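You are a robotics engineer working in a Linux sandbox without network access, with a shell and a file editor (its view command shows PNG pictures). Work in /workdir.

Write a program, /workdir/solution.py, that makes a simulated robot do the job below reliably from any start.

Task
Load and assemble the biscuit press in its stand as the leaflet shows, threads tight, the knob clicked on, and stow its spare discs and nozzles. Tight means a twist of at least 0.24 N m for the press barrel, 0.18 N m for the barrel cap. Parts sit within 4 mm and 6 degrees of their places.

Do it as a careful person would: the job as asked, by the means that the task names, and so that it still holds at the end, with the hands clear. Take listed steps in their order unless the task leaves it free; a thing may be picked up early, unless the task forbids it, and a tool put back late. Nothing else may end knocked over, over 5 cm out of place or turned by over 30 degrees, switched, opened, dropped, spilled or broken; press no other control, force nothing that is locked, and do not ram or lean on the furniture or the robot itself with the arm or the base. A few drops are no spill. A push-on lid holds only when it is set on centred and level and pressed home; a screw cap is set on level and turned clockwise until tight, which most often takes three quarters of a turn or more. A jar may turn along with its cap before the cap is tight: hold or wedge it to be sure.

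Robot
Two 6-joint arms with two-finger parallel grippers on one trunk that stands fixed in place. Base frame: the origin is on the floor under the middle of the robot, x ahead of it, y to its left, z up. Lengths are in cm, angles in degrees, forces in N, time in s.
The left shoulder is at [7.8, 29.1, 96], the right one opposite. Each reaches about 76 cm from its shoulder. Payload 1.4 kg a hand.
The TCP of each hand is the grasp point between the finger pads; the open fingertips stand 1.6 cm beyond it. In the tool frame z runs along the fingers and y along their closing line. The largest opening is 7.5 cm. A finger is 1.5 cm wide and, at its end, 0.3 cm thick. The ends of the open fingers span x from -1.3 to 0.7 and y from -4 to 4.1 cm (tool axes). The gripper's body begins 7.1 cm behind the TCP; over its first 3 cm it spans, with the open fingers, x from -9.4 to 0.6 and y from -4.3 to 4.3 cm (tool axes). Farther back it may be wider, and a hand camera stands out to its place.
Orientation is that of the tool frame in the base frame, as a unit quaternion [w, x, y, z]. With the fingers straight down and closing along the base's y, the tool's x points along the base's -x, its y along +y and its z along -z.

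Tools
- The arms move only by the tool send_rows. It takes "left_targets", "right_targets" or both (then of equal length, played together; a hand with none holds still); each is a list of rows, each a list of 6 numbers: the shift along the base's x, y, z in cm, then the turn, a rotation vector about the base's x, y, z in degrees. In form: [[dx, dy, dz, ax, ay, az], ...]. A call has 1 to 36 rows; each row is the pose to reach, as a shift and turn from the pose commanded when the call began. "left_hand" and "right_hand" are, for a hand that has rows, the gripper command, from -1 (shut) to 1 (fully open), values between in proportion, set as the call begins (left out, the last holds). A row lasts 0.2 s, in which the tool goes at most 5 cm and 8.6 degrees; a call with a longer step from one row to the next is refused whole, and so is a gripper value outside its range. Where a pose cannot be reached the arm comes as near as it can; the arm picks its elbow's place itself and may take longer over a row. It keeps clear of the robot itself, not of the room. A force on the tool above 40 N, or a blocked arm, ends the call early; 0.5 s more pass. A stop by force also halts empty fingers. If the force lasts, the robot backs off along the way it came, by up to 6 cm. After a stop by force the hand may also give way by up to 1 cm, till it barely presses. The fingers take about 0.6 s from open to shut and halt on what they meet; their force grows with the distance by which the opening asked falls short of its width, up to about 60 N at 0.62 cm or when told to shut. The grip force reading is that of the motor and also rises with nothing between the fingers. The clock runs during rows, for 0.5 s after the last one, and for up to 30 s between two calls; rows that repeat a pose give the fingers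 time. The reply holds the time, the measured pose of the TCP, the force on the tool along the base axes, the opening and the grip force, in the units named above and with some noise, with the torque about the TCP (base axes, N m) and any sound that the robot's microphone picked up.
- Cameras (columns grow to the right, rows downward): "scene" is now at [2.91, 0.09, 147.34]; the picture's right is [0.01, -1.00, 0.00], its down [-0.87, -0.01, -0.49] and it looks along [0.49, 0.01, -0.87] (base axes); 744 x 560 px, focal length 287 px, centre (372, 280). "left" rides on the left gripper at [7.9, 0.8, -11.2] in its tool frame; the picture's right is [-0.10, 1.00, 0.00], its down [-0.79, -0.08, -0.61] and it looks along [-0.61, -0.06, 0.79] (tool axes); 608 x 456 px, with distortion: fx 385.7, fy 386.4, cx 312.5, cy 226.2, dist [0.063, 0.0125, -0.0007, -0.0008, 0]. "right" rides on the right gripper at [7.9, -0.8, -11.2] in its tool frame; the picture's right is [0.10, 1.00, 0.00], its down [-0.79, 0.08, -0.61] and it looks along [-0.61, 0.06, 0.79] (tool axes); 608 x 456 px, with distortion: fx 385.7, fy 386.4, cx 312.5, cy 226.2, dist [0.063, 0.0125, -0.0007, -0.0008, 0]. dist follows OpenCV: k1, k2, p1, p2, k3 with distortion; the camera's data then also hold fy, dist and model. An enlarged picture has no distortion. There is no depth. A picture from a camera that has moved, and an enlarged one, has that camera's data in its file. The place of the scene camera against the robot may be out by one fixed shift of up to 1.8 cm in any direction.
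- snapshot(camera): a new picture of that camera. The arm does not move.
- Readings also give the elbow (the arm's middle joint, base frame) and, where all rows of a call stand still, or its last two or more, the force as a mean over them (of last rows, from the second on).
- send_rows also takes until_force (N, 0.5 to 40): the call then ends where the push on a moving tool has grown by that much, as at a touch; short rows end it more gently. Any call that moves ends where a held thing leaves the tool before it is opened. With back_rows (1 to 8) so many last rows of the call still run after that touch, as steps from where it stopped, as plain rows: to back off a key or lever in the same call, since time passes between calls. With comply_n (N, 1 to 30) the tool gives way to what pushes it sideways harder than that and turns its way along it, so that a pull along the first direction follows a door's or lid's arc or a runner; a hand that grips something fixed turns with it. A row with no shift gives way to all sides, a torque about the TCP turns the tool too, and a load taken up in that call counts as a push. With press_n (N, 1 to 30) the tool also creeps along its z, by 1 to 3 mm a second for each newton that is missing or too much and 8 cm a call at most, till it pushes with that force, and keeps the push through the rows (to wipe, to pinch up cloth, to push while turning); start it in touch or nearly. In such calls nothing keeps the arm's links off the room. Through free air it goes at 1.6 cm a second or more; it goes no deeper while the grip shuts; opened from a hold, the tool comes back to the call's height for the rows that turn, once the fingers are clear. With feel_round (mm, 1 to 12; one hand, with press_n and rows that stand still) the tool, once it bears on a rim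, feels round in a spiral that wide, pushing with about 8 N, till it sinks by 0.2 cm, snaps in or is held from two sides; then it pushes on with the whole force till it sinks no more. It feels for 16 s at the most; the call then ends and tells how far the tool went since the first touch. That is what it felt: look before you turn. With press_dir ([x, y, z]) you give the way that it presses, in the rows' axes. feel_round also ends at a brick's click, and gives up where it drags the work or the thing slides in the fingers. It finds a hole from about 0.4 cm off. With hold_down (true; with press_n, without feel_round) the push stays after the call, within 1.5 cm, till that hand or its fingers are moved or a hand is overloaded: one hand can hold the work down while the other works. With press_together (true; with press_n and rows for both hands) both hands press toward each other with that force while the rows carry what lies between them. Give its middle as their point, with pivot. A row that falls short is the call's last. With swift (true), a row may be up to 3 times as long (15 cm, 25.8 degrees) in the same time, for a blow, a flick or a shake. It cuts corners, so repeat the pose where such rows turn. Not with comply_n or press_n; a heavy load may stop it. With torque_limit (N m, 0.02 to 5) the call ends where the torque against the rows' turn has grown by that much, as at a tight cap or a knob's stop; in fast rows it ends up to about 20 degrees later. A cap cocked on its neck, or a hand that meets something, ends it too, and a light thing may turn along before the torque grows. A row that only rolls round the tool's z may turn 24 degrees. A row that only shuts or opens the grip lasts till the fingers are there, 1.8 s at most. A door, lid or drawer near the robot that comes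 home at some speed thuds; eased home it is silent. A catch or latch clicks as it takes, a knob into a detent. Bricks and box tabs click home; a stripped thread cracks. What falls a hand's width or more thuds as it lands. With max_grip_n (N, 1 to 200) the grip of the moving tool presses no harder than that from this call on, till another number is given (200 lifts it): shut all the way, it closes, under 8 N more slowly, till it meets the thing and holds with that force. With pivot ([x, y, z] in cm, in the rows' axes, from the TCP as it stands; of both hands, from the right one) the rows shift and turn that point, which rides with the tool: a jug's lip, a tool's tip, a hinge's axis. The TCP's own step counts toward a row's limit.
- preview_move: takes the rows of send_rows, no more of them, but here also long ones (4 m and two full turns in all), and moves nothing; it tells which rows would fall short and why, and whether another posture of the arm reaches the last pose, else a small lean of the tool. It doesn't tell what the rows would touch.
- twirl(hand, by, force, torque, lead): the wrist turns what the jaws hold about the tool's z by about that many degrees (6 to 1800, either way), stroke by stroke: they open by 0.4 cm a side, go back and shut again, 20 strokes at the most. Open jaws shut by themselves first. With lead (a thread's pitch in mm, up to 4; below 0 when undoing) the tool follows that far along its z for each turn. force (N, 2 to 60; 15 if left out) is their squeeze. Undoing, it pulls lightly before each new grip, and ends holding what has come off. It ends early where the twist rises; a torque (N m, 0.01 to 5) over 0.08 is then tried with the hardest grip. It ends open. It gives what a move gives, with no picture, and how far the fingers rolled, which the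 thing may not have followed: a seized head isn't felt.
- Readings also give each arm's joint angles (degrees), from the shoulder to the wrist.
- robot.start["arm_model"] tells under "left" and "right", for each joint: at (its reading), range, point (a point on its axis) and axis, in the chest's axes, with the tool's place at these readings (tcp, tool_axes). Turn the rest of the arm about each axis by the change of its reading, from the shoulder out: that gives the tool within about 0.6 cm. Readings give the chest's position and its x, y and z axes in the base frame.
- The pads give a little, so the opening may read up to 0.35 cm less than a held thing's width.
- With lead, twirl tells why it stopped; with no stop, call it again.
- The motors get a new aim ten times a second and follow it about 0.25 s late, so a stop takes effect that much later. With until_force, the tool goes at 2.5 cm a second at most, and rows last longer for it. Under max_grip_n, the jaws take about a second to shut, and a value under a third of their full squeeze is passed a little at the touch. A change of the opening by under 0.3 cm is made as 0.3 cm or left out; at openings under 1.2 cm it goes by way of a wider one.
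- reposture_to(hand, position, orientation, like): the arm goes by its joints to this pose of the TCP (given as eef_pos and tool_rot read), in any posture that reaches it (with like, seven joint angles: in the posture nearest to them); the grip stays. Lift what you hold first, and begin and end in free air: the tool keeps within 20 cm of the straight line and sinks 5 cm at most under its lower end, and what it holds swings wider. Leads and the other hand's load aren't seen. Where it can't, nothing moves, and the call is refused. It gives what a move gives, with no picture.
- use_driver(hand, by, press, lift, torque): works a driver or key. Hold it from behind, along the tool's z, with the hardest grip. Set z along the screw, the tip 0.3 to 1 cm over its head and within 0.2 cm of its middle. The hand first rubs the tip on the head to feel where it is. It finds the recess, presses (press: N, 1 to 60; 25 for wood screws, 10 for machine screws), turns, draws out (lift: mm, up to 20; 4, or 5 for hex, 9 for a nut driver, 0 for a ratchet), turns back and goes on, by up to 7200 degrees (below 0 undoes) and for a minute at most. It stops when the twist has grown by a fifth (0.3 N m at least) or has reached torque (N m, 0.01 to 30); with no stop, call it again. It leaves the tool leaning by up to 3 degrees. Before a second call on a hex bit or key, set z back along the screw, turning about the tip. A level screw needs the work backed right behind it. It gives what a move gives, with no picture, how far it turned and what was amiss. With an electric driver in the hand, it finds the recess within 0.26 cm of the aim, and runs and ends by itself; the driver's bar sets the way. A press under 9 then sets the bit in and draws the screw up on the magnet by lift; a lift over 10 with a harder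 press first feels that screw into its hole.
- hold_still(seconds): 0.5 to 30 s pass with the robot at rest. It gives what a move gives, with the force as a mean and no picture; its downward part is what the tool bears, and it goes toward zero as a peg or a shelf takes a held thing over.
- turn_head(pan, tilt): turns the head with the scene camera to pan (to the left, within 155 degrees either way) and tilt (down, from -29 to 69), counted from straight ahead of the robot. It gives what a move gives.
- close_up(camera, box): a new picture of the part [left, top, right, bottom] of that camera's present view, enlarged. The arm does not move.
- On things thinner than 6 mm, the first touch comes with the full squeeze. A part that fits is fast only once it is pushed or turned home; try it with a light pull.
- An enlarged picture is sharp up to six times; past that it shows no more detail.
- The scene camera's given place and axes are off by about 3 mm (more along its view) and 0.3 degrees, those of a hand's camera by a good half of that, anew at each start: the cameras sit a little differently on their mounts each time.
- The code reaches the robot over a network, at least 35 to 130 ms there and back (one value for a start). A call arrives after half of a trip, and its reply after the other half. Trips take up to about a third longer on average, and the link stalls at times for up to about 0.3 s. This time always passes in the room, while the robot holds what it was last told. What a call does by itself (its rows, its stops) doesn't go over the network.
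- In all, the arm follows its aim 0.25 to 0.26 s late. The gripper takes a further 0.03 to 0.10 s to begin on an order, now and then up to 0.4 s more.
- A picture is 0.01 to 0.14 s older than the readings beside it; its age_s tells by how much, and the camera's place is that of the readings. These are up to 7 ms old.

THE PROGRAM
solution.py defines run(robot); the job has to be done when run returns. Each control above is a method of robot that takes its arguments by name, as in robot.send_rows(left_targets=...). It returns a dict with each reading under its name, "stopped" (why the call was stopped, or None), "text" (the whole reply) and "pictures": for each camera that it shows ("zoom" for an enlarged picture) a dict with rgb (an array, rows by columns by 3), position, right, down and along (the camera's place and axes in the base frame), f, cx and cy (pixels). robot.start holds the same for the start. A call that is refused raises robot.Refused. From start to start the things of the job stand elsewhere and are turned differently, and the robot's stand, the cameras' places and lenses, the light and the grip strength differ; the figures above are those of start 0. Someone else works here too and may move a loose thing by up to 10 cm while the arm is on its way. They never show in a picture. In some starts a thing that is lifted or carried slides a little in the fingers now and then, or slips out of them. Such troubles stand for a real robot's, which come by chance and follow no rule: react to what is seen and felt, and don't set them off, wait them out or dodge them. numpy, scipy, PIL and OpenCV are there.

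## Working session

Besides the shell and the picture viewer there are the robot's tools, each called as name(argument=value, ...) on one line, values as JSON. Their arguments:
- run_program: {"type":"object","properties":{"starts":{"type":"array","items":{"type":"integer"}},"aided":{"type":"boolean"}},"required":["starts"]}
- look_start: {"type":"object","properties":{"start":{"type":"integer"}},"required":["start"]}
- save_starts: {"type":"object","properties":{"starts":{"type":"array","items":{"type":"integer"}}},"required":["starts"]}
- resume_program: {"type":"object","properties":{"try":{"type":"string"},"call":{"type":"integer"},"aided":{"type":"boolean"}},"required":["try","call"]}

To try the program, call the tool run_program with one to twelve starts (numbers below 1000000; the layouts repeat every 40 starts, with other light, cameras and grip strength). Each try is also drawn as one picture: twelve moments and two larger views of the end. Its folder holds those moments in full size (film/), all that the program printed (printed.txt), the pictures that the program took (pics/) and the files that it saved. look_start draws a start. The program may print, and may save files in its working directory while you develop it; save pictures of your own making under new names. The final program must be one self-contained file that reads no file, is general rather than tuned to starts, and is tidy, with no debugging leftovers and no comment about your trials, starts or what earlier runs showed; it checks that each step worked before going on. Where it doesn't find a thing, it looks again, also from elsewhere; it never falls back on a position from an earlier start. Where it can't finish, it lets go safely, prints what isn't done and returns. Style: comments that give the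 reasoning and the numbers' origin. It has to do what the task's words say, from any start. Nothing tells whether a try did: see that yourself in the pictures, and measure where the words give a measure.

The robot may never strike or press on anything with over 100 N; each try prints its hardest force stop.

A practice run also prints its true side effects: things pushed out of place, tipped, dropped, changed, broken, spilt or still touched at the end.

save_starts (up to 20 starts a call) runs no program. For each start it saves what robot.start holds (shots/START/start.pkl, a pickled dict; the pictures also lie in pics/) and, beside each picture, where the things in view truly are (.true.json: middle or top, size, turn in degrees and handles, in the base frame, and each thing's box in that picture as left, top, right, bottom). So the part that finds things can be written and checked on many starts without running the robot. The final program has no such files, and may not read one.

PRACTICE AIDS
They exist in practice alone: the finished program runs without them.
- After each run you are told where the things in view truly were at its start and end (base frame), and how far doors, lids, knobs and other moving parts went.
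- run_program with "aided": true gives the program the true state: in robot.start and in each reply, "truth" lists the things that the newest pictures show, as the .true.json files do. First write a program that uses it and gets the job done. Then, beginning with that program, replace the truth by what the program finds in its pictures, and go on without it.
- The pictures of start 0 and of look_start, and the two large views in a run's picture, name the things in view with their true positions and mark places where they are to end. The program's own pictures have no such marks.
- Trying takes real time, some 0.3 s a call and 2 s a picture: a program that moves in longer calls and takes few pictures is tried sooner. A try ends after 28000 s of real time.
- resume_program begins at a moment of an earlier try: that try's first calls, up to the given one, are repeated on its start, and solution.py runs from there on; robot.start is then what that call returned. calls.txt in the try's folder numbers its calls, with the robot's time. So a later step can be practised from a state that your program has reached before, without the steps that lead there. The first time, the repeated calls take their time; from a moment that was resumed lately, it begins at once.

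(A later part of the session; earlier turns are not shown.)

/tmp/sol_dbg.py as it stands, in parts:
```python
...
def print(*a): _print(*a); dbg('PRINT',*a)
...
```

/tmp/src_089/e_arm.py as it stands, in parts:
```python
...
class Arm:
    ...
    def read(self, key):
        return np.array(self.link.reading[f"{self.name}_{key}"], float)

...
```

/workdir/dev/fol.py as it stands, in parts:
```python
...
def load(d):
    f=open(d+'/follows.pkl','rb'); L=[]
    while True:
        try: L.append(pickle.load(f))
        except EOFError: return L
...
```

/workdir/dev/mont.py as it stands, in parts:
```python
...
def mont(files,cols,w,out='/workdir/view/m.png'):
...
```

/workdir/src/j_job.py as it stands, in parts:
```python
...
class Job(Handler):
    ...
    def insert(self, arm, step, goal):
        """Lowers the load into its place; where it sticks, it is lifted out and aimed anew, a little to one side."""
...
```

```bash
cd /workdir; cat src/h_world.py
```

```text
class World:
    """What is known of the room, and the looks and free moves that keep it up to date."""

    def __init__(self, robot):
        self.link, self.parts = Link(robot), make_parts()
        self.arms = [Arm(self.link, name) for name in ("left", "right")]
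        self.room, self.stand, self.hues = Room(self.parts), self.parts["stand"], {}
        self.glimpses = []      # places where a search was unsure, and a closer look may tell

    def picture(self, camera, box=None):
        if box is None:
            shot = self.link.call("snapshot", camera=camera)["pictures"][camera]
        else:
            shot = self.link.call("close_up", camera=camera, box=[float(edge) for edge in box])["pictures"]["zoom"]
        picture = Picture(shot, self.hues.get(camera))
        self.hues.setdefault(camera, picture.table_hue)
        return picture

    # -- the head camera --

    def enlarged(self, centre, half):
        """The head camera's close-up of the table within half (cm, along x and y) of a point."""
        view = self.overview
        corners = view.pixel([(centre[0] + i * half[0], centre[1] + j * half[1], self.room.table)
                              for i in (-1, 1) for j in (-1, 1)])
        size = np.minimum(max(np.ptp(corners, axis=0) / (4, 3)) * np.array([4, 3]), view.size)
        low = np.clip((corners.min(0) + corners.max(0) - size) / 2, 0, view.size - size)
        return self.picture("scene", [*low, *(low + size)])

    def tiles(self):
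        """Close-ups of all that the arms can reach: 15 to 75 cm ahead and some 50 cm to either side."""
        return [self.enlarged((x, y), (21, 31)) for x in (33, 58) for y in (-20, 26)]

    def accept(self, part, fits, needed=FOUND):
        """Takes a part's pose from the best of some fits and returns that fit, if it is good enough."""
        best = max(fits, key=lambda fit: merit(fit, part), default=None)
        if best is None or merit(best, part) < needed:
            part.pose = None
            return None
        part.pose = best.pose
        if part.name == "drying block":
            self.spot_discs(best.picture)
        if part.name == "dough" and part.carrier:
            part.carrier.pose = part.pose @ inv(part.laid_out)
        return best

    def spot(self, pictures, part, others=()):
        """Searches pictures for a part: as it was laid out or, once it has been handled, however it may lie."""
        bodies = self.room.bodies(part) + list(others)
        if part.laid_out is not None:
            fits = [fit for picture in pictures for fit in search(picture, part, self.room, bodies)]
            found = self.accept(part, fits)
            self.glimpses += [fit.pose[:3, 3] for fit in fits if not found and merit(fit, part) > TRACKED]
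            return found
        part.carrier = None
        if self.accept(part, [fit for picture in pictures for fit in search_fallen(picture, part, self.room, bodies)]):
            part.leads.append(part.middle)

    def spot_discs(self, picture):
        """The discs start on the drying block: one flat on its pedestal, two on edge in its slots."""
        rack = self.parts["drying block"]
        places = [pose((*PEDESTAL, 2.2))] + [on_edge(*slot, 1.2) for slot in BLOCK_SLOTS]
        discs = [part for part in self.parts.values() if part.carrier is rack]

        def fits(turn):
            body = Body(rack.solids, rack.pose @ upright((0, 0, 0), turn))
            return body.pose, [max((Fit(picture, Body(disc.solids, body.pose @ place), lying(0.4, 2, 2), [body])
                                    .slide(0.8).refine() for place in places), key=lambda f: f.score) for disc in discs]

        rack.pose, found = max(fits(0), fits(180), key=lambda option: sum(fit.score for fit in option[1]))
        for disc, fit in zip(discs, found):
            disc.pose = fit.pose if fit.score > TRACKED else None

    def missing(self):
        """The things to search for. The saucer and the discs are found by way of the dough and the drying block."""
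        rack = self.parts["drying block"]
        return [part for part in self.parts.values()
                if part.pose is None and part.name != "saucer" and not (part.carrier is rack and rack.pose is None)]

    def spot_missing(self, pictures, others=()):
        for part in self.missing():
            self.spot(pictures, part, others)

    def survey(self):
        """Finds the table and the parts with the head camera, the arms swung out of its way; then calibrates the arms."""
        room = self.room
        for arm in self.arms:
            arm.reset_aim()
            arm.follow(np.linspace(arm.joints, PARKED, 4)[1:])
        self.link.call("turn_head", pan=0, tilt=58)
        self.overview, room.table = self.picture("scene"), USUAL_TABLE
        chart_table(room, self.overview, [])
        tiles = self.tiles()
        fit, lean = self.find_stand(tiles)
        fit = Fit(fit.picture, self.stand, spread(3, (lean, lean, 3)), fit.others).refine()
        self.stand.pose, room.table = upright(fit.pose[:3, 3], heading(fit.pose[:3, 0])), fit.pose[2, 3]
        self.spot_missing(tiles)
        chart_table(room, self.overview, room.bodies())
        for arm in self.arms:
            self.calibrate(arm)

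    def find_stand(self, tiles):
        """A fit of the stand, by the head camera or else by a hand's, and by how many degrees that camera may be off level."""
        fit = self.spot(tiles, self.stand)
        if fit:
            return fit, 0.2
        for picture, hand in self.sweep():
            fit = self.accept(self.stand, [Fit(picture, Body(self.stand.solids, rough.pose), spread(2, 3), [hand]).refine()
                                           for rough in search(picture, self.stand, self.room, [hand])])
            if fit:
                return fit, 3
        raise Failure("the stand is not in sight")

    def look_round(self):
        """Checks with the head camera where the loose things are, and searches for those that are gone."""
        for arm in self.arms:
            self.park(arm)
        tiles = self.tiles()
        for part in self.room.bodies():
            if part.pose is None or part.seat is not None or part.name == "saucer" or part.carrier is self.parts["drying block"]:
                continue
            part.last_seen = part.middle
            if part.laid_out is None:       # it may lie any way, which takes a close look to tell
                part.leads, part.pose, part.ghost = part.leads + [part.middle], None, Body(part.solids, part.pose)
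            elif part.pose[0, 3] > PLATE_EDGE + 7:      # the plate hides what is nearer
                others = self.room.bodies(part)
                self.accept(part, [Fit(tile, part, lying(0.7, 5), neighbours(tile, part, others)).slide(1.0).refine()
                                   for tile in tiles])
            elif part.not_at and norm(part.middle - part.not_at[-1]) < 1:
                part.pose = None
        self.spot_missing(tiles)
        if self.stand.pose is None:
            self.find_stand([])
        self.move_with_stand()

    def seek(self, part):
        """Follows the leads to a fallen part with a hand's camera. Two more looks, from two sides, have to bear out
        a find; unless they do so clearly, the other leads are followed too and the best find counts."""
        if not part.leads:
            return
        best, found = GLIMPSED * 0.7, None
        while part.leads and best < FOUND:
            place = part.leads.pop(0)
            arm = self.nearer(place)
            for picture in self.views(arm, place, 28, 2):
                picture.pose, bodies = arm.tool() @ arm.mount, [body for body in self.in_view(arm) if body is not part]
                if self.accept(part, list(search_fallen(picture, part, self.room, bodies, place)), GLIMPSED):
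                    part.pose = self.come_to_rest(part)     # one picture shows a lean toward the camera poorly
                    looks = (self.sight(arm, look, part, spread(0.6, 4), 1.6) for look in self.views(arm, part.middle, 22, 3))
                    merits = [merit(fit, part) for fit in islice(filter(None, looks), 2)]
                    if len(merits) == 2 and np.mean(merits) > best:
                        best, found = np.mean(merits), self.come_to_rest(part)
                        break
                    part.not_at.append(part.middle)
            part.pose = found
        if found is not None:
            part.leads, part.ghost = [], None

    def come_to_rest(self, part):
        """A part's measured pose, made exact if it is close to one in which the part rests on the table.
        With nothing near to lean on, it has to be in such a pose, however the pictures make it out."""
        T, corners = part.pose, apply(part.pose, part.corners)
        alone = all(gaps_to(body, corners, np.zeros(len(corners))).min() > 1 for body in self.room.bodies(part))
        axes = [about(2, heading(T[:3, 2])) @ (abs(rest[0, 2]), 0, sign * rest[2, 2])
                for rest in resting_poses(part) for sign in ((1, -1) if part.two_sided else (1,))]
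        R = swing(T[:3, 2], min(axes, key=lambda axis: angle(T[:3, 2], axis))) @ T[:3, :3]
        exact = pose(part.middle - R[:, 2] * part.height / 2, R)
        gap = apply(exact, part.corners)[:, 2].min() - self.room.table
        return lifted(exact, -gap) if angle(T[:3, 2], R[:, 2]) < (25 if alone else 7) and abs(gap) < (1 if alone else 0.45) else T

    def sweep(self):
        """Yields hand camera pictures, each with the hand in it, until all the table within reach has been in clear view.
        Places where something was glimpsed come first, then those near the robot, which the head camera can't see."""
        room, aimed_at = self.room, []
        unseen = np.array([(x, y, room.table) for x in range(18, 68, 4) for y in range(-44, 45, 4)])
        unseen = unseen[(room.look_up(room.beyond, unseen[:, :2]) < 3) & (room.look_up(room.backdrop, unseen[:, :2]) > 2)]
        while self.glimpses or len(unseen):
            point, unseen = (self.glimpses.pop(), unseen) if self.glimpses else (unseen[0], unseen[1:])
            if any(norm(point - other) < 2 for other in aimed_at):
                continue
            aimed_at.append(point)
            arm = self.nearer(point)
            for picture in self.views(arm, point, 30, 1):
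                picture.pose, hand = arm.tool() @ arm.mount, self.in_view(arm)[-1]
                clear = np.pad(~covered_by(picture, [hand], 25)[35:-35, 35:-35], 35)
                columns, rows = picture.pixel(unseen).clip(0, picture.size - 1).astype(int).T
                hidden = ~clear[rows, columns] | (room.open_view(arm, arm.tool(), unseen) < 2)
                unseen = unseen[hidden | (norm(unseen - point, axis=1) > 24)]
                yield picture, hand

    def find_missing(self):
        """Searches with the hands' cameras: where a lead points, then all over."""
        for part in self.parts.values():
            self.seek(part)
        for picture, hand in self.sweep() if self.missing() else ():
            self.spot_missing([picture], [hand])
            for part in self.parts.values():
                self.seek(part)
            if not self.missing():
                break
        self.glimpses = []
        for part in self.missing():
            if part.period != 360 and part.laid_out is not None:      # perhaps it has fallen over
                part.laid_out, part.carrier, part.leads = None, None, [] if part.last_seen is None else [part.last_seen]
                self.seek(part)

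    # -- free moves --

    def balls(self, arm):
        hand = hand_balls(arm.opening)
        return np.vstack([hand, load_balls(arm.load, arm.hold)]) if arm.load else hand

    def go(self, arm, q):
        """Takes an arm to the joint angles q, round all that is in the way."""
        if np.isnan(q).any():
            raise Failure(f"the {arm.name} arm cannot reach that far")
        for rise in (0, 3, 3):      # a hand that is hemmed in first rises out of that
            if rise:
                arm.rise(rise)
            path = self.room.route(arm, q, self.balls(arm), self.room.bodies())
            if path:
                return arm.follow(path)
        raise Failure(f"there is no clear way for the {arm.name} arm")

    def other(self, arm):
        return self.arms[arm is self.arms[0]]

    def nearer(self, point):
        return min(self.arms, key=lambda arm: norm(arm.base - point))

    def keep_still(self, arm):
        """Leaves an arm at its work, for the other one to steer round."""
        self.room.busy = {arm: arm_balls(arm, arm.joints[None], self.balls(arm))}

    def park(self, arm):
        if arm not in self.room.busy and np.abs(arm.joints - PARKED).max() > 3:
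            self.go(arm, PARKED)

    def bring(self, arm, T):
        """Takes a hand to T, the other arm out of the way first."""
        self.park(self.other(arm))
        if norm(step_between(arm.tool(), T)) > 0.1:
            self.go(arm, arm.solve(T))

    # -- the hand cameras --

    def in_view(self, arm):
        """All that a hand's camera may see, its own fingers and their load included."""
        if arm.load:
            arm.load.pose = arm.tool() @ arm.hold
        hands = [Body(finger_solids(each.opening), each.tool(), held=each is arm) for each in (*self.room.busy, arm)]
        return self.room.bodies() + hands + [arm.load] * bool(arm.load)

    def sight(self, arm, picture, part, covariance, reach):
        """Fits a part that stands in the room, and corrects both its pose and the arm's errors by that.
        Returns the fit, or None if the part is not seen there."""
        expected = arm.camera()
        picture.pose = expected[0]
        fit = track(picture, part, covariance, neighbours(picture, part, self.in_view(arm)), reach, expected[1])
        if fit.score < TRACKED or fit.seen < min(2 * part.radius, 8):
            return None
        arm.learn(expected, fit.camera, fit.camera_covariance)
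        picture.pose = arm.tool() @ arm.mount
        part.pose = picture.pose @ inv(fit.camera) @ fit.pose
        return fit

    def sight_stand(self, arm, picture, shift=0.1, reach=1.0):
        found = self.sight(arm, picture, self.stand, spread((shift, shift, 0.01), (0.01, 0.01, 4 * shift)), reach)
        self.move_with_stand()
        return found is not None

    def sight_work(self, arm, part):
        """Takes a look at the stand or, where that is out of view, at a part that sits in it."""
        picture = self.picture(arm.name)
        if not self.sight_stand(arm, picture):
            before = part.pose
            self.sight(arm, picture, part, spread((0.1, 0.1, 0.3), 0.3), 0.6)
            self.stand.pose = pose((part.pose - before)[:3, 3]) @ self.stand.pose
            self.move_with_stand()

    def move_with_stand(self):
        self.stand.pose = upright((*self.stand.pose[:2, 3], self.room.table), heading(self.stand.pose[:3, 0]))
        for part in self.parts.values():
            if part.seat is not None:
                part.pose = self.stand.pose @ part.seat

    def sight_load(self, arm, picture):
        """Measures how the load sits in the hand. It can slide and pivot between the pads, but hardly across them."""
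        picture.pose, axes = arm.tool() @ arm.mount, block_diag(*[arm.tool()[:3, :3]] * 2)
        firm = axes @ spread((0.15, 0.1, 0.1), (0.7, 1.5, 0.7)) @ axes.T
        slid = axes @ spread((0.6, 0.2, 0.6), (2, 6, 2)) @ axes.T
        part, others = arm.load, neighbours(picture, arm.load, self.in_view(arm))
        shape = Body(squashed_dough(arm.hold[1, :3], arm.opening + 0.08), part.pose, True) if part.name == "dough" else part
        fit = track(picture, shape, firm, others, 1.2, if_moved=slid)
        if fit.score > TRACKED:
            arm.hold, part.pose = inv(arm.tool()) @ fit.pose, fit.pose
        return fit.score > TRACKED

    def sight_fingers(self, arm, picture):
        """The camera sits some 2 mm from its given place on the hand; the fingers in its picture show how."""
        picture.pose = arm.mount
        fit = Fit(picture, Body(finger_solids(arm.opening), pose()), EXACT, [], arm.mount_doubt).slide(0.6).refine()
        if fit.score > FOUND:
            arm.mount, arm.mount_doubt = fit.camera, fit.camera_covariance + spread(0.02, 0.02)

    def views(self, arm, point, distance, count, slant=25):
        """Takes the hand's camera to so many viewpoints in turn, each from another side and about slant degrees
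        from straight above, and yields their pictures of a point."""
        R = (about(2, np.arange(0, 360, 15))[:, None] @ about(1, np.array([-30, -15, 0, 15, 30])) @ DOWN).reshape(-1, 3, 3)
        sights = arm.mount[:3, 3] + distance * unit(np.array([-0.45, 0, 0.9]))      # between the fingers, ahead of their tips
        tools = pose(point - R @ sights, R)
        steep = angle_from_down(R @ unit(sights - arm.mount[:3, 3]))
        costs = 3 * self.room.cost(arm, tools, hand_balls(FULL_OPENING), self.room.bodies(), 5)
        costs += ((steep - slant) / (10 + 0.4 * slant)) ** 2
        costs += np.clip(25 - self.room.open_view(arm, tools, point), 0, None) ** 2 / 40
        for _ in range(count if np.isfinite(costs.min()) else 0):
            best = tools[costs.argmin()]
            costs += [4 * np.exp(-(norm(step_between(best, T)[3:]) / 50) ** 2) for T in tools]
            self.bring(arm, best)
            if not arm.load and arm.opening < FULL_OPENING - 1:
                arm.set_fingers(FULL_OPENING)
            yield self.picture(arm.name)

    def look_out(self, arm, tool, seat, part=None):
        """A pose near tool from which the hand's camera sees the stand around a seat, and the top of a part in it."""
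        marks = [apply(self.stand.pose, ring_points(3.4, BOARD + 0.7, 12, seat[:2, 3]))]
        if part:
            marks.append(apply(part.pose, part.corners[part.corners[:, 2] > part.height - 0.05][::2]))
        riders = [(b.solids, inv(arm.tool() @ arm.mount) @ b.pose) for b in self.in_view(arm) if b.held]
        back = unit(tool[:3, 0] * (1, 1, 0))
        shifts = np.array([a * back + b * np.cross(Z, back) for a in (0, -2, -4, 3, 6, 9, 12, 16) for b in (0, -3.5, 3.5)])
        tools = pose(shifts) @ tool
        costs = 0.02 * norm(shifts, axis=1) + 0.02 * self.room.cost(arm, tools, self.balls(arm), self.room.bodies())
        for k in np.flatnonzero(np.isfinite(costs)):
            view = inv(tools[k] @ arm.mount)
            placed = riders + [(b.solids, view @ b.pose) for b in self.room.bodies() if b.name != "barrel"]
            shown = []
            for points in (apply(view, mark) for mark in marks):
                framed = (np.abs(points[:, :2]) < points[:, 2:] * (0.72, 0.52)).all(1)
                shown.append((framed & (cast(placed, unit(points))[0] > norm(points, axis=1) - 0.4)).mean())
            costs[k] += 0.5 * (shown[0] == 0) - np.minimum(shown, 0.45).sum()
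        return tools[costs.argmin()]

    def calibrate(self, arm):
        """Looks at the stand from two postures, which shows most of what an arm's joint readings miss."""
        seen = 0
        for picture in self.views(arm, self.stand.middle, 30, 6):
            self.sight_fingers(arm, picture)
            seen += self.sight_stand(arm, picture, 0.02, 1.5 if seen else 6)
            if seen == 2:
                return
        if not seen:
            raise Failure(f"the {arm.name} hand's camera does not find the stand")
```

```bash
cd /workdir; cat dev/mont.py; ls runs/089_start212/pics/*.png | awk -F/ '{print $NF}' | sort -n | awk -F_ '$1>360 && $1<460' | tr '\n' ' '; cat runs/089_start212/pics/411_right.json; grep -n -E "^(3[2-9][0-9]) " runs/089_start212/calls.txt | tr '\n' ';' | cut -c1-200; cat dev/mk.sh; cat dev/resume.txt
```

```text
import sys,cv2,numpy as np,glob
def mont(files,cols,w,out='/workdir/view/m.png'):
    ims=[]
    for f in files:
        im=cv2.imread(f) if isinstance(f,str) else np.ascontiguousarray(f[...,::-1])
        im=cv2.resize(im,(w,w*3//4),interpolation=cv2.INTER_AREA)
        if isinstance(f,str): cv2.putText(im,f.split('/')[-1][:-4],(3,12),0,0.45,(0,255,255),1)
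        ims.append(im)
    while len(ims)%cols: ims.append(np.zeros_like(ims[0]))
    cv2.imwrite(out,np.vstack([np.hstack(ims[i:i+cols]) for i in range(0,len(ims),cols)]))
if __name__=='__main__':
    d=glob.glob(f'/workdir/runs/{int(sys.argv[1]):03d}_*')[0]
    fs=[sorted(glob.glob(f'{d}/pics/{int(n):03d}_*.png'))[-1] for n in sys.argv[4:]]
    mont(fs,int(sys.argv[2]),int(sys.argv[3]))
361_right.png 377_right.png 378_right.png 385_right.png 388_right.png 393_right.png 399_right.png 402_right.png 411_right.png 415_right.png 418_right.png 421_right.png 426_zoom.png 427_zoom.png 428_zoom.png 429_zoom.png 430_right.png 433_right.png 437_right.png 442_right.png 444_right.png 447_right.png 449_right.png 451_right.png 453_right.png 455_right.png 457_right.png {"position": [42.07, -8.58, 94.17], "right": [-0.5414, 0.8397, -0.0435], "down": [0.357, 0.2765, 0.8922], "along": [0.7612, 0.4675, -0.4495], "f": 385.7, "cx": 312.5, "cy": 226.2, "fy": 386.4, "dist": [0.063, 0.0125, -0.0007, -0.0008, 0], "model": "radial", "age_s": 0.054}320:320 747.0 s send_rows;321:321 748.8 s send_rows;322:322 751.4 s send_rows;323:323 756.3 s send_rows;324:324 757.4 s reposture_to;325:325 759.6 s send_rows;326:326 763.3 s send_rows;327:327 764.5 s
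#!/bin/bash
# usage: mk.sh [dev file]  -> solution.py
cd /workdir; cat src/[a-z]_*.py > solution.py
for f in "$@"; do cat $f >> solution.py; done
python3 -c "compile(open('/workdir/solution.py').read(),'s','exec')"
085_start66/state_19.pkl
```

```bash
cd /workdir; cat > dev/m2.py <<'E'
import sys,glob
sys.path.insert(0,'/workdir/dev')
from mont import mont
d=f'/workdir/runs/{int(sys.argv[1]):03d}_start{sys.argv[2]}'
fs=[sorted(glob.glob(f'{d}/pics/{int(n):03d}_*.png'))[-1] for n in sys.argv[5:]]
mont(fs,int(sys.argv[3]),int(sys.argv[4]))
E
python3 dev/m2.py 89 212 3 480 377 378 385 388 393 399 402 411 415 418 421 427; for n in 385 388 393 399 402 411 415 418; do python3 -c "
import json;j=json.load(open('runs/089_start212/pics/${n}_right.json'));print($n,j['position'],j['along'])"; done
```

```text
385 [30.7, -0.26, 97.67] [0.592, 0.0604, -0.8037]
388 [31.47, -8.91, 88.06] [0.6641, 0.6428, -0.3818]
393 [31.77, -9.17, 82.76] [0.6459, 0.6664, -0.3723]
399 [32.43, -9.59, 98.25] [0.7791, 0.4927, -0.3874]
402 [42.29, -8.42, 97.2] [0.7626, 0.4727, -0.4417]
411 [42.07, -8.58, 94.17] [0.7612, 0.4675, -0.4495]
415 [36.43, -11.79, 98.08] [0.7537, 0.4597, -0.4697]
418 [52.3, -0.97, 106.03] [-0.1875, 0.0246, -0.9819]
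```

View /workdir/view/m.png

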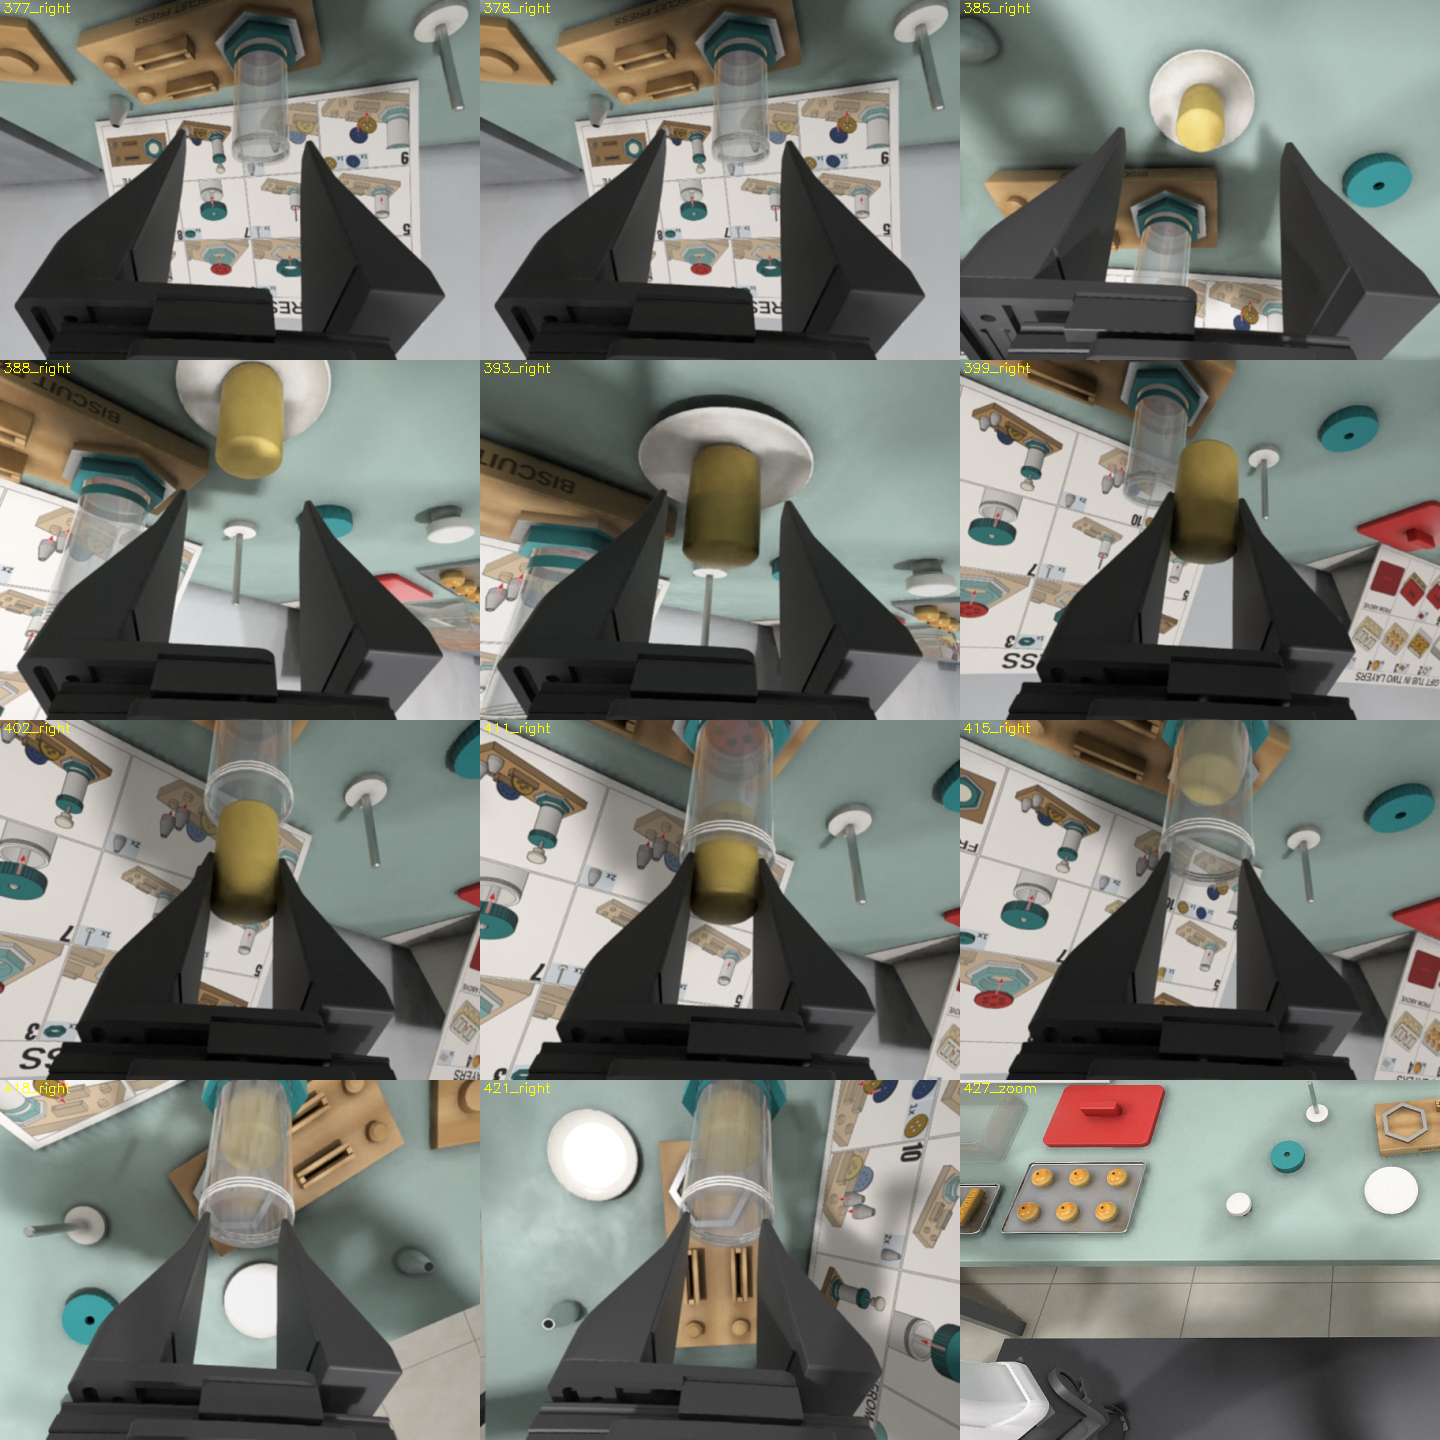

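```bash
cd /workdir; cat src/d_parts.py | sed -n 1,162p; sed -n '/^def rim_grips/,$p' src/f_plan.py
```

```text
# ---------------------------------------------------------------------------
# The things of the job. Sizes are measured from enlarged camera pictures. A
# part's z axis points up as it sits in the press; its origin is at its foot.
# ---------------------------------------------------------------------------

BOARD = 2.2     # the stand's top face, above the table
SOCKET, SLOTS, PEGS = (-5.8, 0), ((2.5, 2.4), (2.5, -2.4)), ((8.3, 2.4), (8.3, -2.4))
PEDESTAL, BLOCK_SLOTS = (-3.8, 0), ((3.5, 2.2), (3.5, -2.2))
DISC_RADIUS = 2.2


def slot_walls(x, y, floor):
    return [wall for side in (-1, 1) for wall in (
        block("wood", (x, y + side * 0.55, floor + 0.8), (5.4, 0.4, 1.6)),
        block("wood", (x + side * 2.465, y, floor + 0.8), (0.47, 0.7, 1.6)))]


def stand_solids():
    """The stand, with its origin on the table under its middle and its x axis toward the pegs."""
    hexagon = dict(bore=2.87, at=SOCKET, sides=6, bore_sides=6)
    solids = [block("wood", (0, 0, BOARD - 0.9), (20.96, 9.5, 1.8)),
              turned("wood", BOARD, BOARD + 0.6, 3.52, edges="b", **hexagon),
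              turned("grey", BOARD + 0.6, BOARD + 0.62, 3.52, edges="t", **hexagon)]
    for slot, peg in zip(SLOTS, PEGS):
        solids += slot_walls(*slot, BOARD) + [turned("wood", BOARD, BOARD + 0.8, 0.83, at=peg),
                                              turned("wood", BOARD + 0.8, BOARD + 1.17, 0.83, 0.55, at=peg, edges="ft")]
    return solids


def block_solids():
    return [block("wood", (0, 0, 0.6), (14, 8, 1.2)), turned("wood", 1.2, 2.2, 1.3, at=PEDESTAL, edges=""),
            *slot_walls(*BLOCK_SLOTS[0], 1.2), *slot_walls(*BLOCK_SLOTS[1], 1.2)]


def dough_solids(sides=0):
    return [turned("dough", *section, sides=sides, edges=edges)
            for *section, edges in ((0, 1.2, 1.67, 1.75, "bf"), (1.2, 3.65, 1.75, "f"), (3.65, 4.85, 1.75, 1.67, "ft"))]


def squashed_dough(direction, width):
    """The dough between the pads: even the lightest grip flattens it by a fifth."""
    M, solids = np.eye(3) - (1 - width / 3.5) * np.outer(direction, direction), []
    for solid in dough_solids(24):
        solids.append(hull("dough", solid.corners @ M))
        solids[-1].lines = np.array(solid.lines) @ M
    return solids


def finger_solids(opening):
    """Both fingers and the gripper's body, in the tool frame. A finger is a tapering plate,
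    given by z, front edge, back edge and thickness of five sections."""
    sections = ((1.6, 0.68, -0.69, 0.15), (-1.09, 0.57, -2.68, 0.74), (-2.56, 0.72, -3.56, 1.16),
                (-4.52, 0.7, -4.77, 2.01), (-6.2, 0.7, -6.5, 2.4))
    solids = [block("black", (-4.3, 0, -9), (10.4, 18, 5.8))]
    solids[0].lines = []
    for side in (-1, 1):
        corners = np.array([[(x, side * (opening / 2 + 0.04 + y), z)
                             for x, y in ((front, thick), (back, 0), (front, 0), (back, 0.5 * thick))]
                            for z, front, back, thick in sections])
        for k in range(4):
            solids.append(hull("black", corners[k:k + 2].reshape(-1, 3)))
            # The edges that stand out against the table as the hand's camera sees them.
            solids[-1].lines = [corners[k:k + 2, 0]] * (k < 3) + [corners[k:k + 2, 1]] * (k < 2) + [corners[0, 1:3]] * (k == 0)
    return solids


class Part(Body):
    """colour: the material to search for, and mark: its height on the part.
    grips: heights on the axis that the pads close on, the usual one first; reach: how far the fingertips go past that point.
    width: the opening there; shut: the opening that is asked for, and squeeze: the most force in N to get there.
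    period: the turn about z after which the part looks the same (0 if it is round)."""

    def __init__(self, name, solids, colour, mark, grips=(0,), reach=0.0, width=0.0, shut=0.0, squeeze=25,
                 period=0, two_sided=False):
        super().__init__(solids, None)
        self.name, self.colour, self.mark, self.period, self.two_sided = name, colour, mark, period, two_sided
        self.grips, self.grip, self.reach, self.width, self.shut, self.squeeze = grips, grips[0], reach, width, shut, squeeze
        self.height, self.radius = self.corners[:, 2].max(), norm(self.corners[:, :2], axis=1).max()
        self.laid_out = pose()      # how it lies on the table at the start
        self.carrier = None         # what it lies on, if that is not the table
        self.seat = None            # its pose in the stand's frame, once it is in place
        self.last_seen = None       # its middle before the head camera last looked for it
        self.not_at = []            # places where a close look did not find it
        self.leads = []             # places where it may have fallen, still to be looked at
        self.ghost = None           # a body where it may still be, to keep clear of until it is found
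        self.done = False           # whether its step of the leaflet is finished

    @property
    def middle(self):
        return apply(self.pose, Z * self.height / 2)

    @property
    def end_over_end(self):
        return pose(Z * self.height, about(0, 180))

    @property
    def tilt(self):
        return angle(self.pose[:3, 2], Z)


def make_parts():
    def disc(colour):
        return Part(f"{colour} disc", [turned(colour, 0, 0.4, DISC_RADIUS - 0.02)], colour, 0.4, [0.2], 0.2, 4.4, two_sided=True)

    def nozzle(name):
        return Part(name, [turned("mirror", 0, 1.29, 1.25), turned("mirror", 1.29, 3.8, 1.25, 0.54, bore=0.44, edges="ft"),
                           turned("hollow", 3.7, 3.78, 0.44, edges="")], "steel", 2.6, [0.9], 0.55, 2.5)

    parts = [
        Part("stand", stand_solids(), "wood", BOARD, period=360),
        Part("drying block", block_solids(), "wood", 1.2, period=360),
        Part("saucer", [turned("white", 0, 1.1, 2.8, 4.2, bore=2.6, edges="t")], "white", 0.8),
        Part("ring", [turned("teal", 0, 0.4, 2.8, bore=1.8, sides=6), turned("teal", 0.4, 1.6, 2.8, bore=2.3, sides=6)],
             "teal", 1.2, [1.3, 0.8, 0.3], 0.35, 5.6, period=60),
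        Part("cap", [turned("teal", 0, 1.2, 2.7, bore=2.27), turned("teal", 1.2, 1.5, 2.7, bore=0.48)],
             "teal", 1.2, [0.9, 0.4], 0.6, 5.4),
        Part("barrel", [turned("glass", 0.01, 10, 2.2, bore=2.0, edges="f"),
                        turned("teal", 1.3, 2.0, 2.23, bore=2.15, edges="bt"),
                        *(turned("thread", *ends, 2.28, bore=2.16, edges="bt") for ends in ((0, 0.57), (9.5, 9.95)))],
             "teal", 1.65, [8.6, 5, 1.5], 1.0, 4.4),
        # Soft food keeps a dent from about 7 N on. A light grip comes out a newton or two harder than asked,
        # and far harder when the gripper reacts late; so the fingers are also told to stop where it takes about 7 N.
        Part("dough", dough_solids(), "dough", 3.5, [3.3], 0.8, 3.5, shut=2.7, squeeze=3.5, two_sided=True),
        Part("plunger", [turned("plastic", 0, 0.67, 1.9), turned("mirror", 0.67, 9.07, 0.4, edges="ft"),
                         turned("mirror", 9.07, 9.2, 0.4, 0.28, edges="t")], "white", 0.6, [8, 5.5, 3.5], 1.2, 0.8),
        Part("knob", [turned("plastic", 0, 1.57, 1.08, 1.14, edges="bf"), turned("plastic", 1.57, 2.52, 1.8),
                      turned("plastic", 2.52, 2.72, 1.8, 1.6, edges="ft"), turned("plastic", 2.72, 2.9, 1.6, 1.35, edges="t")],
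             "white", 2.5, [2.1, 1.7], 0.8, 3.6),
        disc("red"), disc("blue"), disc("yellow"), nozzle("first nozzle"), nozzle("second nozzle")]
    parts = {part.name: part for part in parts}
    parts["barrel"].laid_out, parts["dough"].laid_out = resting_poses(parts["barrel"])[1], pose(0.4 * Z)
    for name in ("saucer", "red disc", "blue disc", "yellow disc"):     # found by way of the dough and the drying block
        parts[name].laid_out = None
        parts["dough" if name == "saucer" else name].carrier = parts["saucer" if name == "saucer" else "drying block"]
    return parts


def on_edge(x, y, floor):
    """A disc standing in a slot that runs along x."""
    return pose((x, y + 0.2, floor + DISC_RADIUS), about(0, 90))


def resting_poses(part):
    """The ways a round part can lie on a flat top at the origin: one for each long edge of its profile."""
    radii = part.corners[:, 0] if part.period else norm(part.corners[:, :2], axis=1)
    profile = np.c_[np.r_[radii, -radii], np.tile(part.corners[:, 2], 2)].round(3)
    outline, poses = ConvexHull(profile), []
    lengths = norm(np.diff(profile[outline.simplices], axis=1)[:, 0], axis=1)
    for length, (out, up, offset) in sorted(zip(lengths, outline.equations), key=lambda edge: -edge[0]):
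        if out > -1e-6 and length > 0.9 and not (part.two_sided and up > 0.99):
            R = about(1, np.degrees(np.arctan2(out, -up)))
            if all(angle(R[:, 2], T[:3, 2]) > 8 for T in poses):
                poses.append(pose((-R[0, 2] * part.mark, 0, -offset), R))
    return sorted(poses, key=lambda T: -T[2, 2])


def leaning_poses(part):
    """Poses at every tilt, with the lowest point on a flat top at the origin."""
    tilts, spins = np.arange(20, 91 if part.two_sided else 161, 20), np.arange(0, part.period or 1, 30)
    turns = (about(1, tilts)[:, None] @ about(2, spins)).reshape(-1, 3, 3)
    return [pose((-R[0, 2] * part.mark, 0, -(part.corners @ R[2]).min()), R) for R in turns]
def rim_grips(part, tilt, anywhere=False):
    """Tool poses in a part's frame that close across its axis, tilted about the closing line by up to so
    many degrees from straight down its axis. Returns them, a cost that prefers deep grips, and the opening."""
    R = about(2, 90) @ about(1, np.arange(-tilt, tilt + 1, 7.5)) @ DOWN        # closing along x, across the ring's flats
    grips, costs = [], []
    for height in part.grips if anywhere else [part.grip]:
        for share in (1, 0.6, 0.3) if part.reach > 0.5 else (1,):
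            # The pads widen backward, so the middle of a deep grip lies behind the TCP.
            grips.append(pose(Z * height + R @ (np.array([0.3, 0, 1]) * part.reach * share - TIP), R))
            costs.append(np.full(len(R), 3 * (1 - share) + (height != part.grip)))
    return np.concatenate(grips), np.concatenate(costs), part.width


def flat_grips(disc):
    """Tool poses in a disc's frame that take it by its rim off a flat top, with the fingertips' lowest corners on that top."""
    tilts = np.arange(-45, 46, 7.5)
    R = about(2, 90) @ about(1, tilts) @ DOWN
    corners = apply(pose(R=R), TIP_CORNERS)
    # The less the fingers tilt, the more of their ends' width is low enough to touch the rim.
    lowest = corners[np.arange(len(R)), corners[..., 2].argmin(1)]
    shift = R @ TIP + 0.8 * np.abs(tilts)[:, None] / 45 * (lowest - R @ TIP)
    shift[:, 2] = corners[..., 2].min(1) - 0.08
    return pose(-shift, R), (tilts / 30) ** 2, disc.width


def face_grips(disc):
    """Tool poses in a disc's frame that pinch it by its faces, the tips 0.3 cm short of its centre."""
    R = np.array([about(1, -90) @ about(2, turn) for turn in (90, -90)])
    return pose(Z * disc.grip - R @ (TIP + 0.3 * Z), R), np.zeros(2), disc.height


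def likenesses(part):
    """The turns after which a part is the same: about its axis and, if it is two-sided, end over end."""
    spins = upright((0, 0, 0), np.arange(0, 360, part.period or 10))
    return np.concatenate([spins, spins @ part.end_over_end]) if part.two_sided else spins
```

```bash
cd /workdir; python3 - <<'E'
import re,glob
for s in (238,236,237):
    calls=[l.split() for l in open(f'runs/089_start{s}/calls.txt')]
    shots=[c for c in calls if c[3] in('snapshot','close_up')]
    pics=sorted([f.split('/')[-1][:-4] for f in glob.glob(f'runs/089_start{s}/pics/*.png')],key=lambda n:int(n.split('_')[0]))[3:]
    print(s,len(shots),len(pics))
    z=[(c[0],c[1],p) for c,p in zip(shots,pics)]
    idx=[i for i,x in enumerate(z) if 'zoom' in x[2] and 'zoom' not in z[i-1][2]]
    for i in idx[1:4]: print([ (a,p) for a,b,p in z[max(i-9,0):i+1]])
    print(open(f'runs/089_start{s}/printed.txt').read()[:300])
E
```

```text
238 318 318
[('290', '333_right'), ('293', '336_right'), ('297', '341_right'), ('302', '346_right'), ('306', '350_right'), ('316', '361_right'), ('320', '365_right'), ('323', '368_right'), ('326', '372_right'), ('330', '376_zoom')]
[('389', '441_left'), ('392', '444_right'), ('395', '447_left'), ('397', '449_left'), ('400', '453_right'), ('403', '456_left'), ('406', '459_right'), ('409', '463_left'), ('411', '465_left'), ('415', '469_zoom')]
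[('462', '519_left'), ('464', '521_left'), ('467', '524_right'), ('470', '527_left'), ('472', '530_left'), ('475', '533_right'), ('478', '536_left'), ('480', '538_left'), ('482', '540_left'), ('486', '544_zoom')]
At the dough: the dough is not seen in its place.
At the dough: the dough is nowhere to be seen.
At the dough: the dough is nowhere to be seen.
At the dough: the dough is nowhere to be seen.
At the dough: the dough is nowhere to be seen.
At the dough: the dough is nowhere to be seen.
At the dough: t
236 167 167
[('765', '826_left'), ('773', '834_left'), ('784', '845_left'), ('788', '849_left'), ('796', '857_left'), ('799', '861_left'), ('805', '867_left'), ('808', '870_left'), ('812', '874_left'), ('823', '885_zoom')]
[('808', '870_left'), ('812', '874_left'), ('823', '885_zoom'), ('824', '886_zoom'), ('825', '887_zoom'), ('826', '888_zoom'), ('832', '894_left'), ('835', '897_left'), ('838', '900_left'), ('852', '915_zoom')]
[('835', '897_left'), ('838', '900_left'), ('852', '915_zoom'), ('853', '916_zoom'), ('854', '917_zoom'), ('855', '918_zoom'), ('861', '924_left'), ('864', '927_left'), ('868', '931_left'), ('878', '941_zoom')]
At the yellow disc: the fingers did not close on the yellow disc.
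At the yellow disc: the fingers did not close on the yellow disc.
At the yellow disc: the fingers did not close on the yellow disc.
At the yellow disc: the fingers did not close on the yellow disc.
At the yellow disc: the fingers did 
237 158 158
[('9', '010_zoom'), ('10', '011_zoom'), ('12', '014_left'), ('14', '016_left'), ('17', '020_right'), ('19', '023_right'), ('25', '030_left'), ('28', '034_left'), ('34', '042_left'), ('45', '056_zoom')]
[('314', '355_right'), ('329', '371_right'), ('342', '384_right'), ('356', '399_right'), ('368', '412_right'), ('385', '429_right'), ('391', '436_right'), ('405', '450_right'), ('410', '456_right'), ('423', '469_zoom')]
At the ring: the fingers did not close on the ring.
At the barrel: the barrel does not find its thread.
The press is assembled.
```

```bash
cd /workdir; python3 dev/m2.py 89 238 3 420 346 350 361 365 368 372; cp view/m.png view/a.png; ls runs/089_start236/pics/*.png | awk -F/ '{print $NF}' | sort -n | awk -F_ '$1>790 && $1<935' | tr '\n' ' '; python3 dev/m2.py 89 236 3 480 849 857 861 867 870 874 885 894 897 900 927 931;  for n in 867 870 874 894 897 900 924 927 931; do python3 -c "
import json;j=json.load(open('runs/089_start236/pics/${n}_left.json'));print($n,j['position'],j['along'],j['right'])"; done
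```

```text
796_left.png 804_right.png 823_left.png 826_left.png 834_left.png 845_left.png 849_left.png 857_left.png 861_left.png 867_left.png 870_left.png 874_left.png 885_zoom.png 886_zoom.png 887_zoom.png 888_zoom.png 894_left.png 897_left.png 900_left.png 915_zoom.png 916_zoom.png 917_zoom.png 918_zoom.png 924_left.png 927_left.png 931_left.png 867 [36.55, -6.48, 90.03] [0.3647, -0.8618, -0.3525] [0.9258, 0.3759, 0.0388]
870 [43.34, -9.48, 85.01] [0.2537, -0.9672, -0.0091] [0.9525, 0.2482, 0.1768]
874 [41.86, -9.04, 79.01] [0.2718, -0.9617, -0.0357] [0.9493, 0.2617, 0.1745]
894 [35.79, -4.76, 89.42] [0.3725, -0.8488, -0.375] [0.9209, 0.3881, 0.0363]
897 [41.88, -8.21, 83.97] [0.2631, -0.9639, -0.0415] [0.9561, 0.2547, 0.1453]
900 [41.92, -8.85, 79.4] [0.2567, -0.9662, -0.0261] [0.9493, 0.247, 0.195]
924 [35.65, -4.95, 88.86] [0.3699, -0.8492, -0.3769] [0.9223, 0.3847, 0.0383]
927 [41.79, -8.49, 84.3] [0.2582, -0.9653, -0.0403] [0.9576, 0.2502, 0.143]
931 [42.11, -8.55, 79.49] [0.1983, -0.9796, -0.0319] [0.9658, 0.1898, 0.1763]
```

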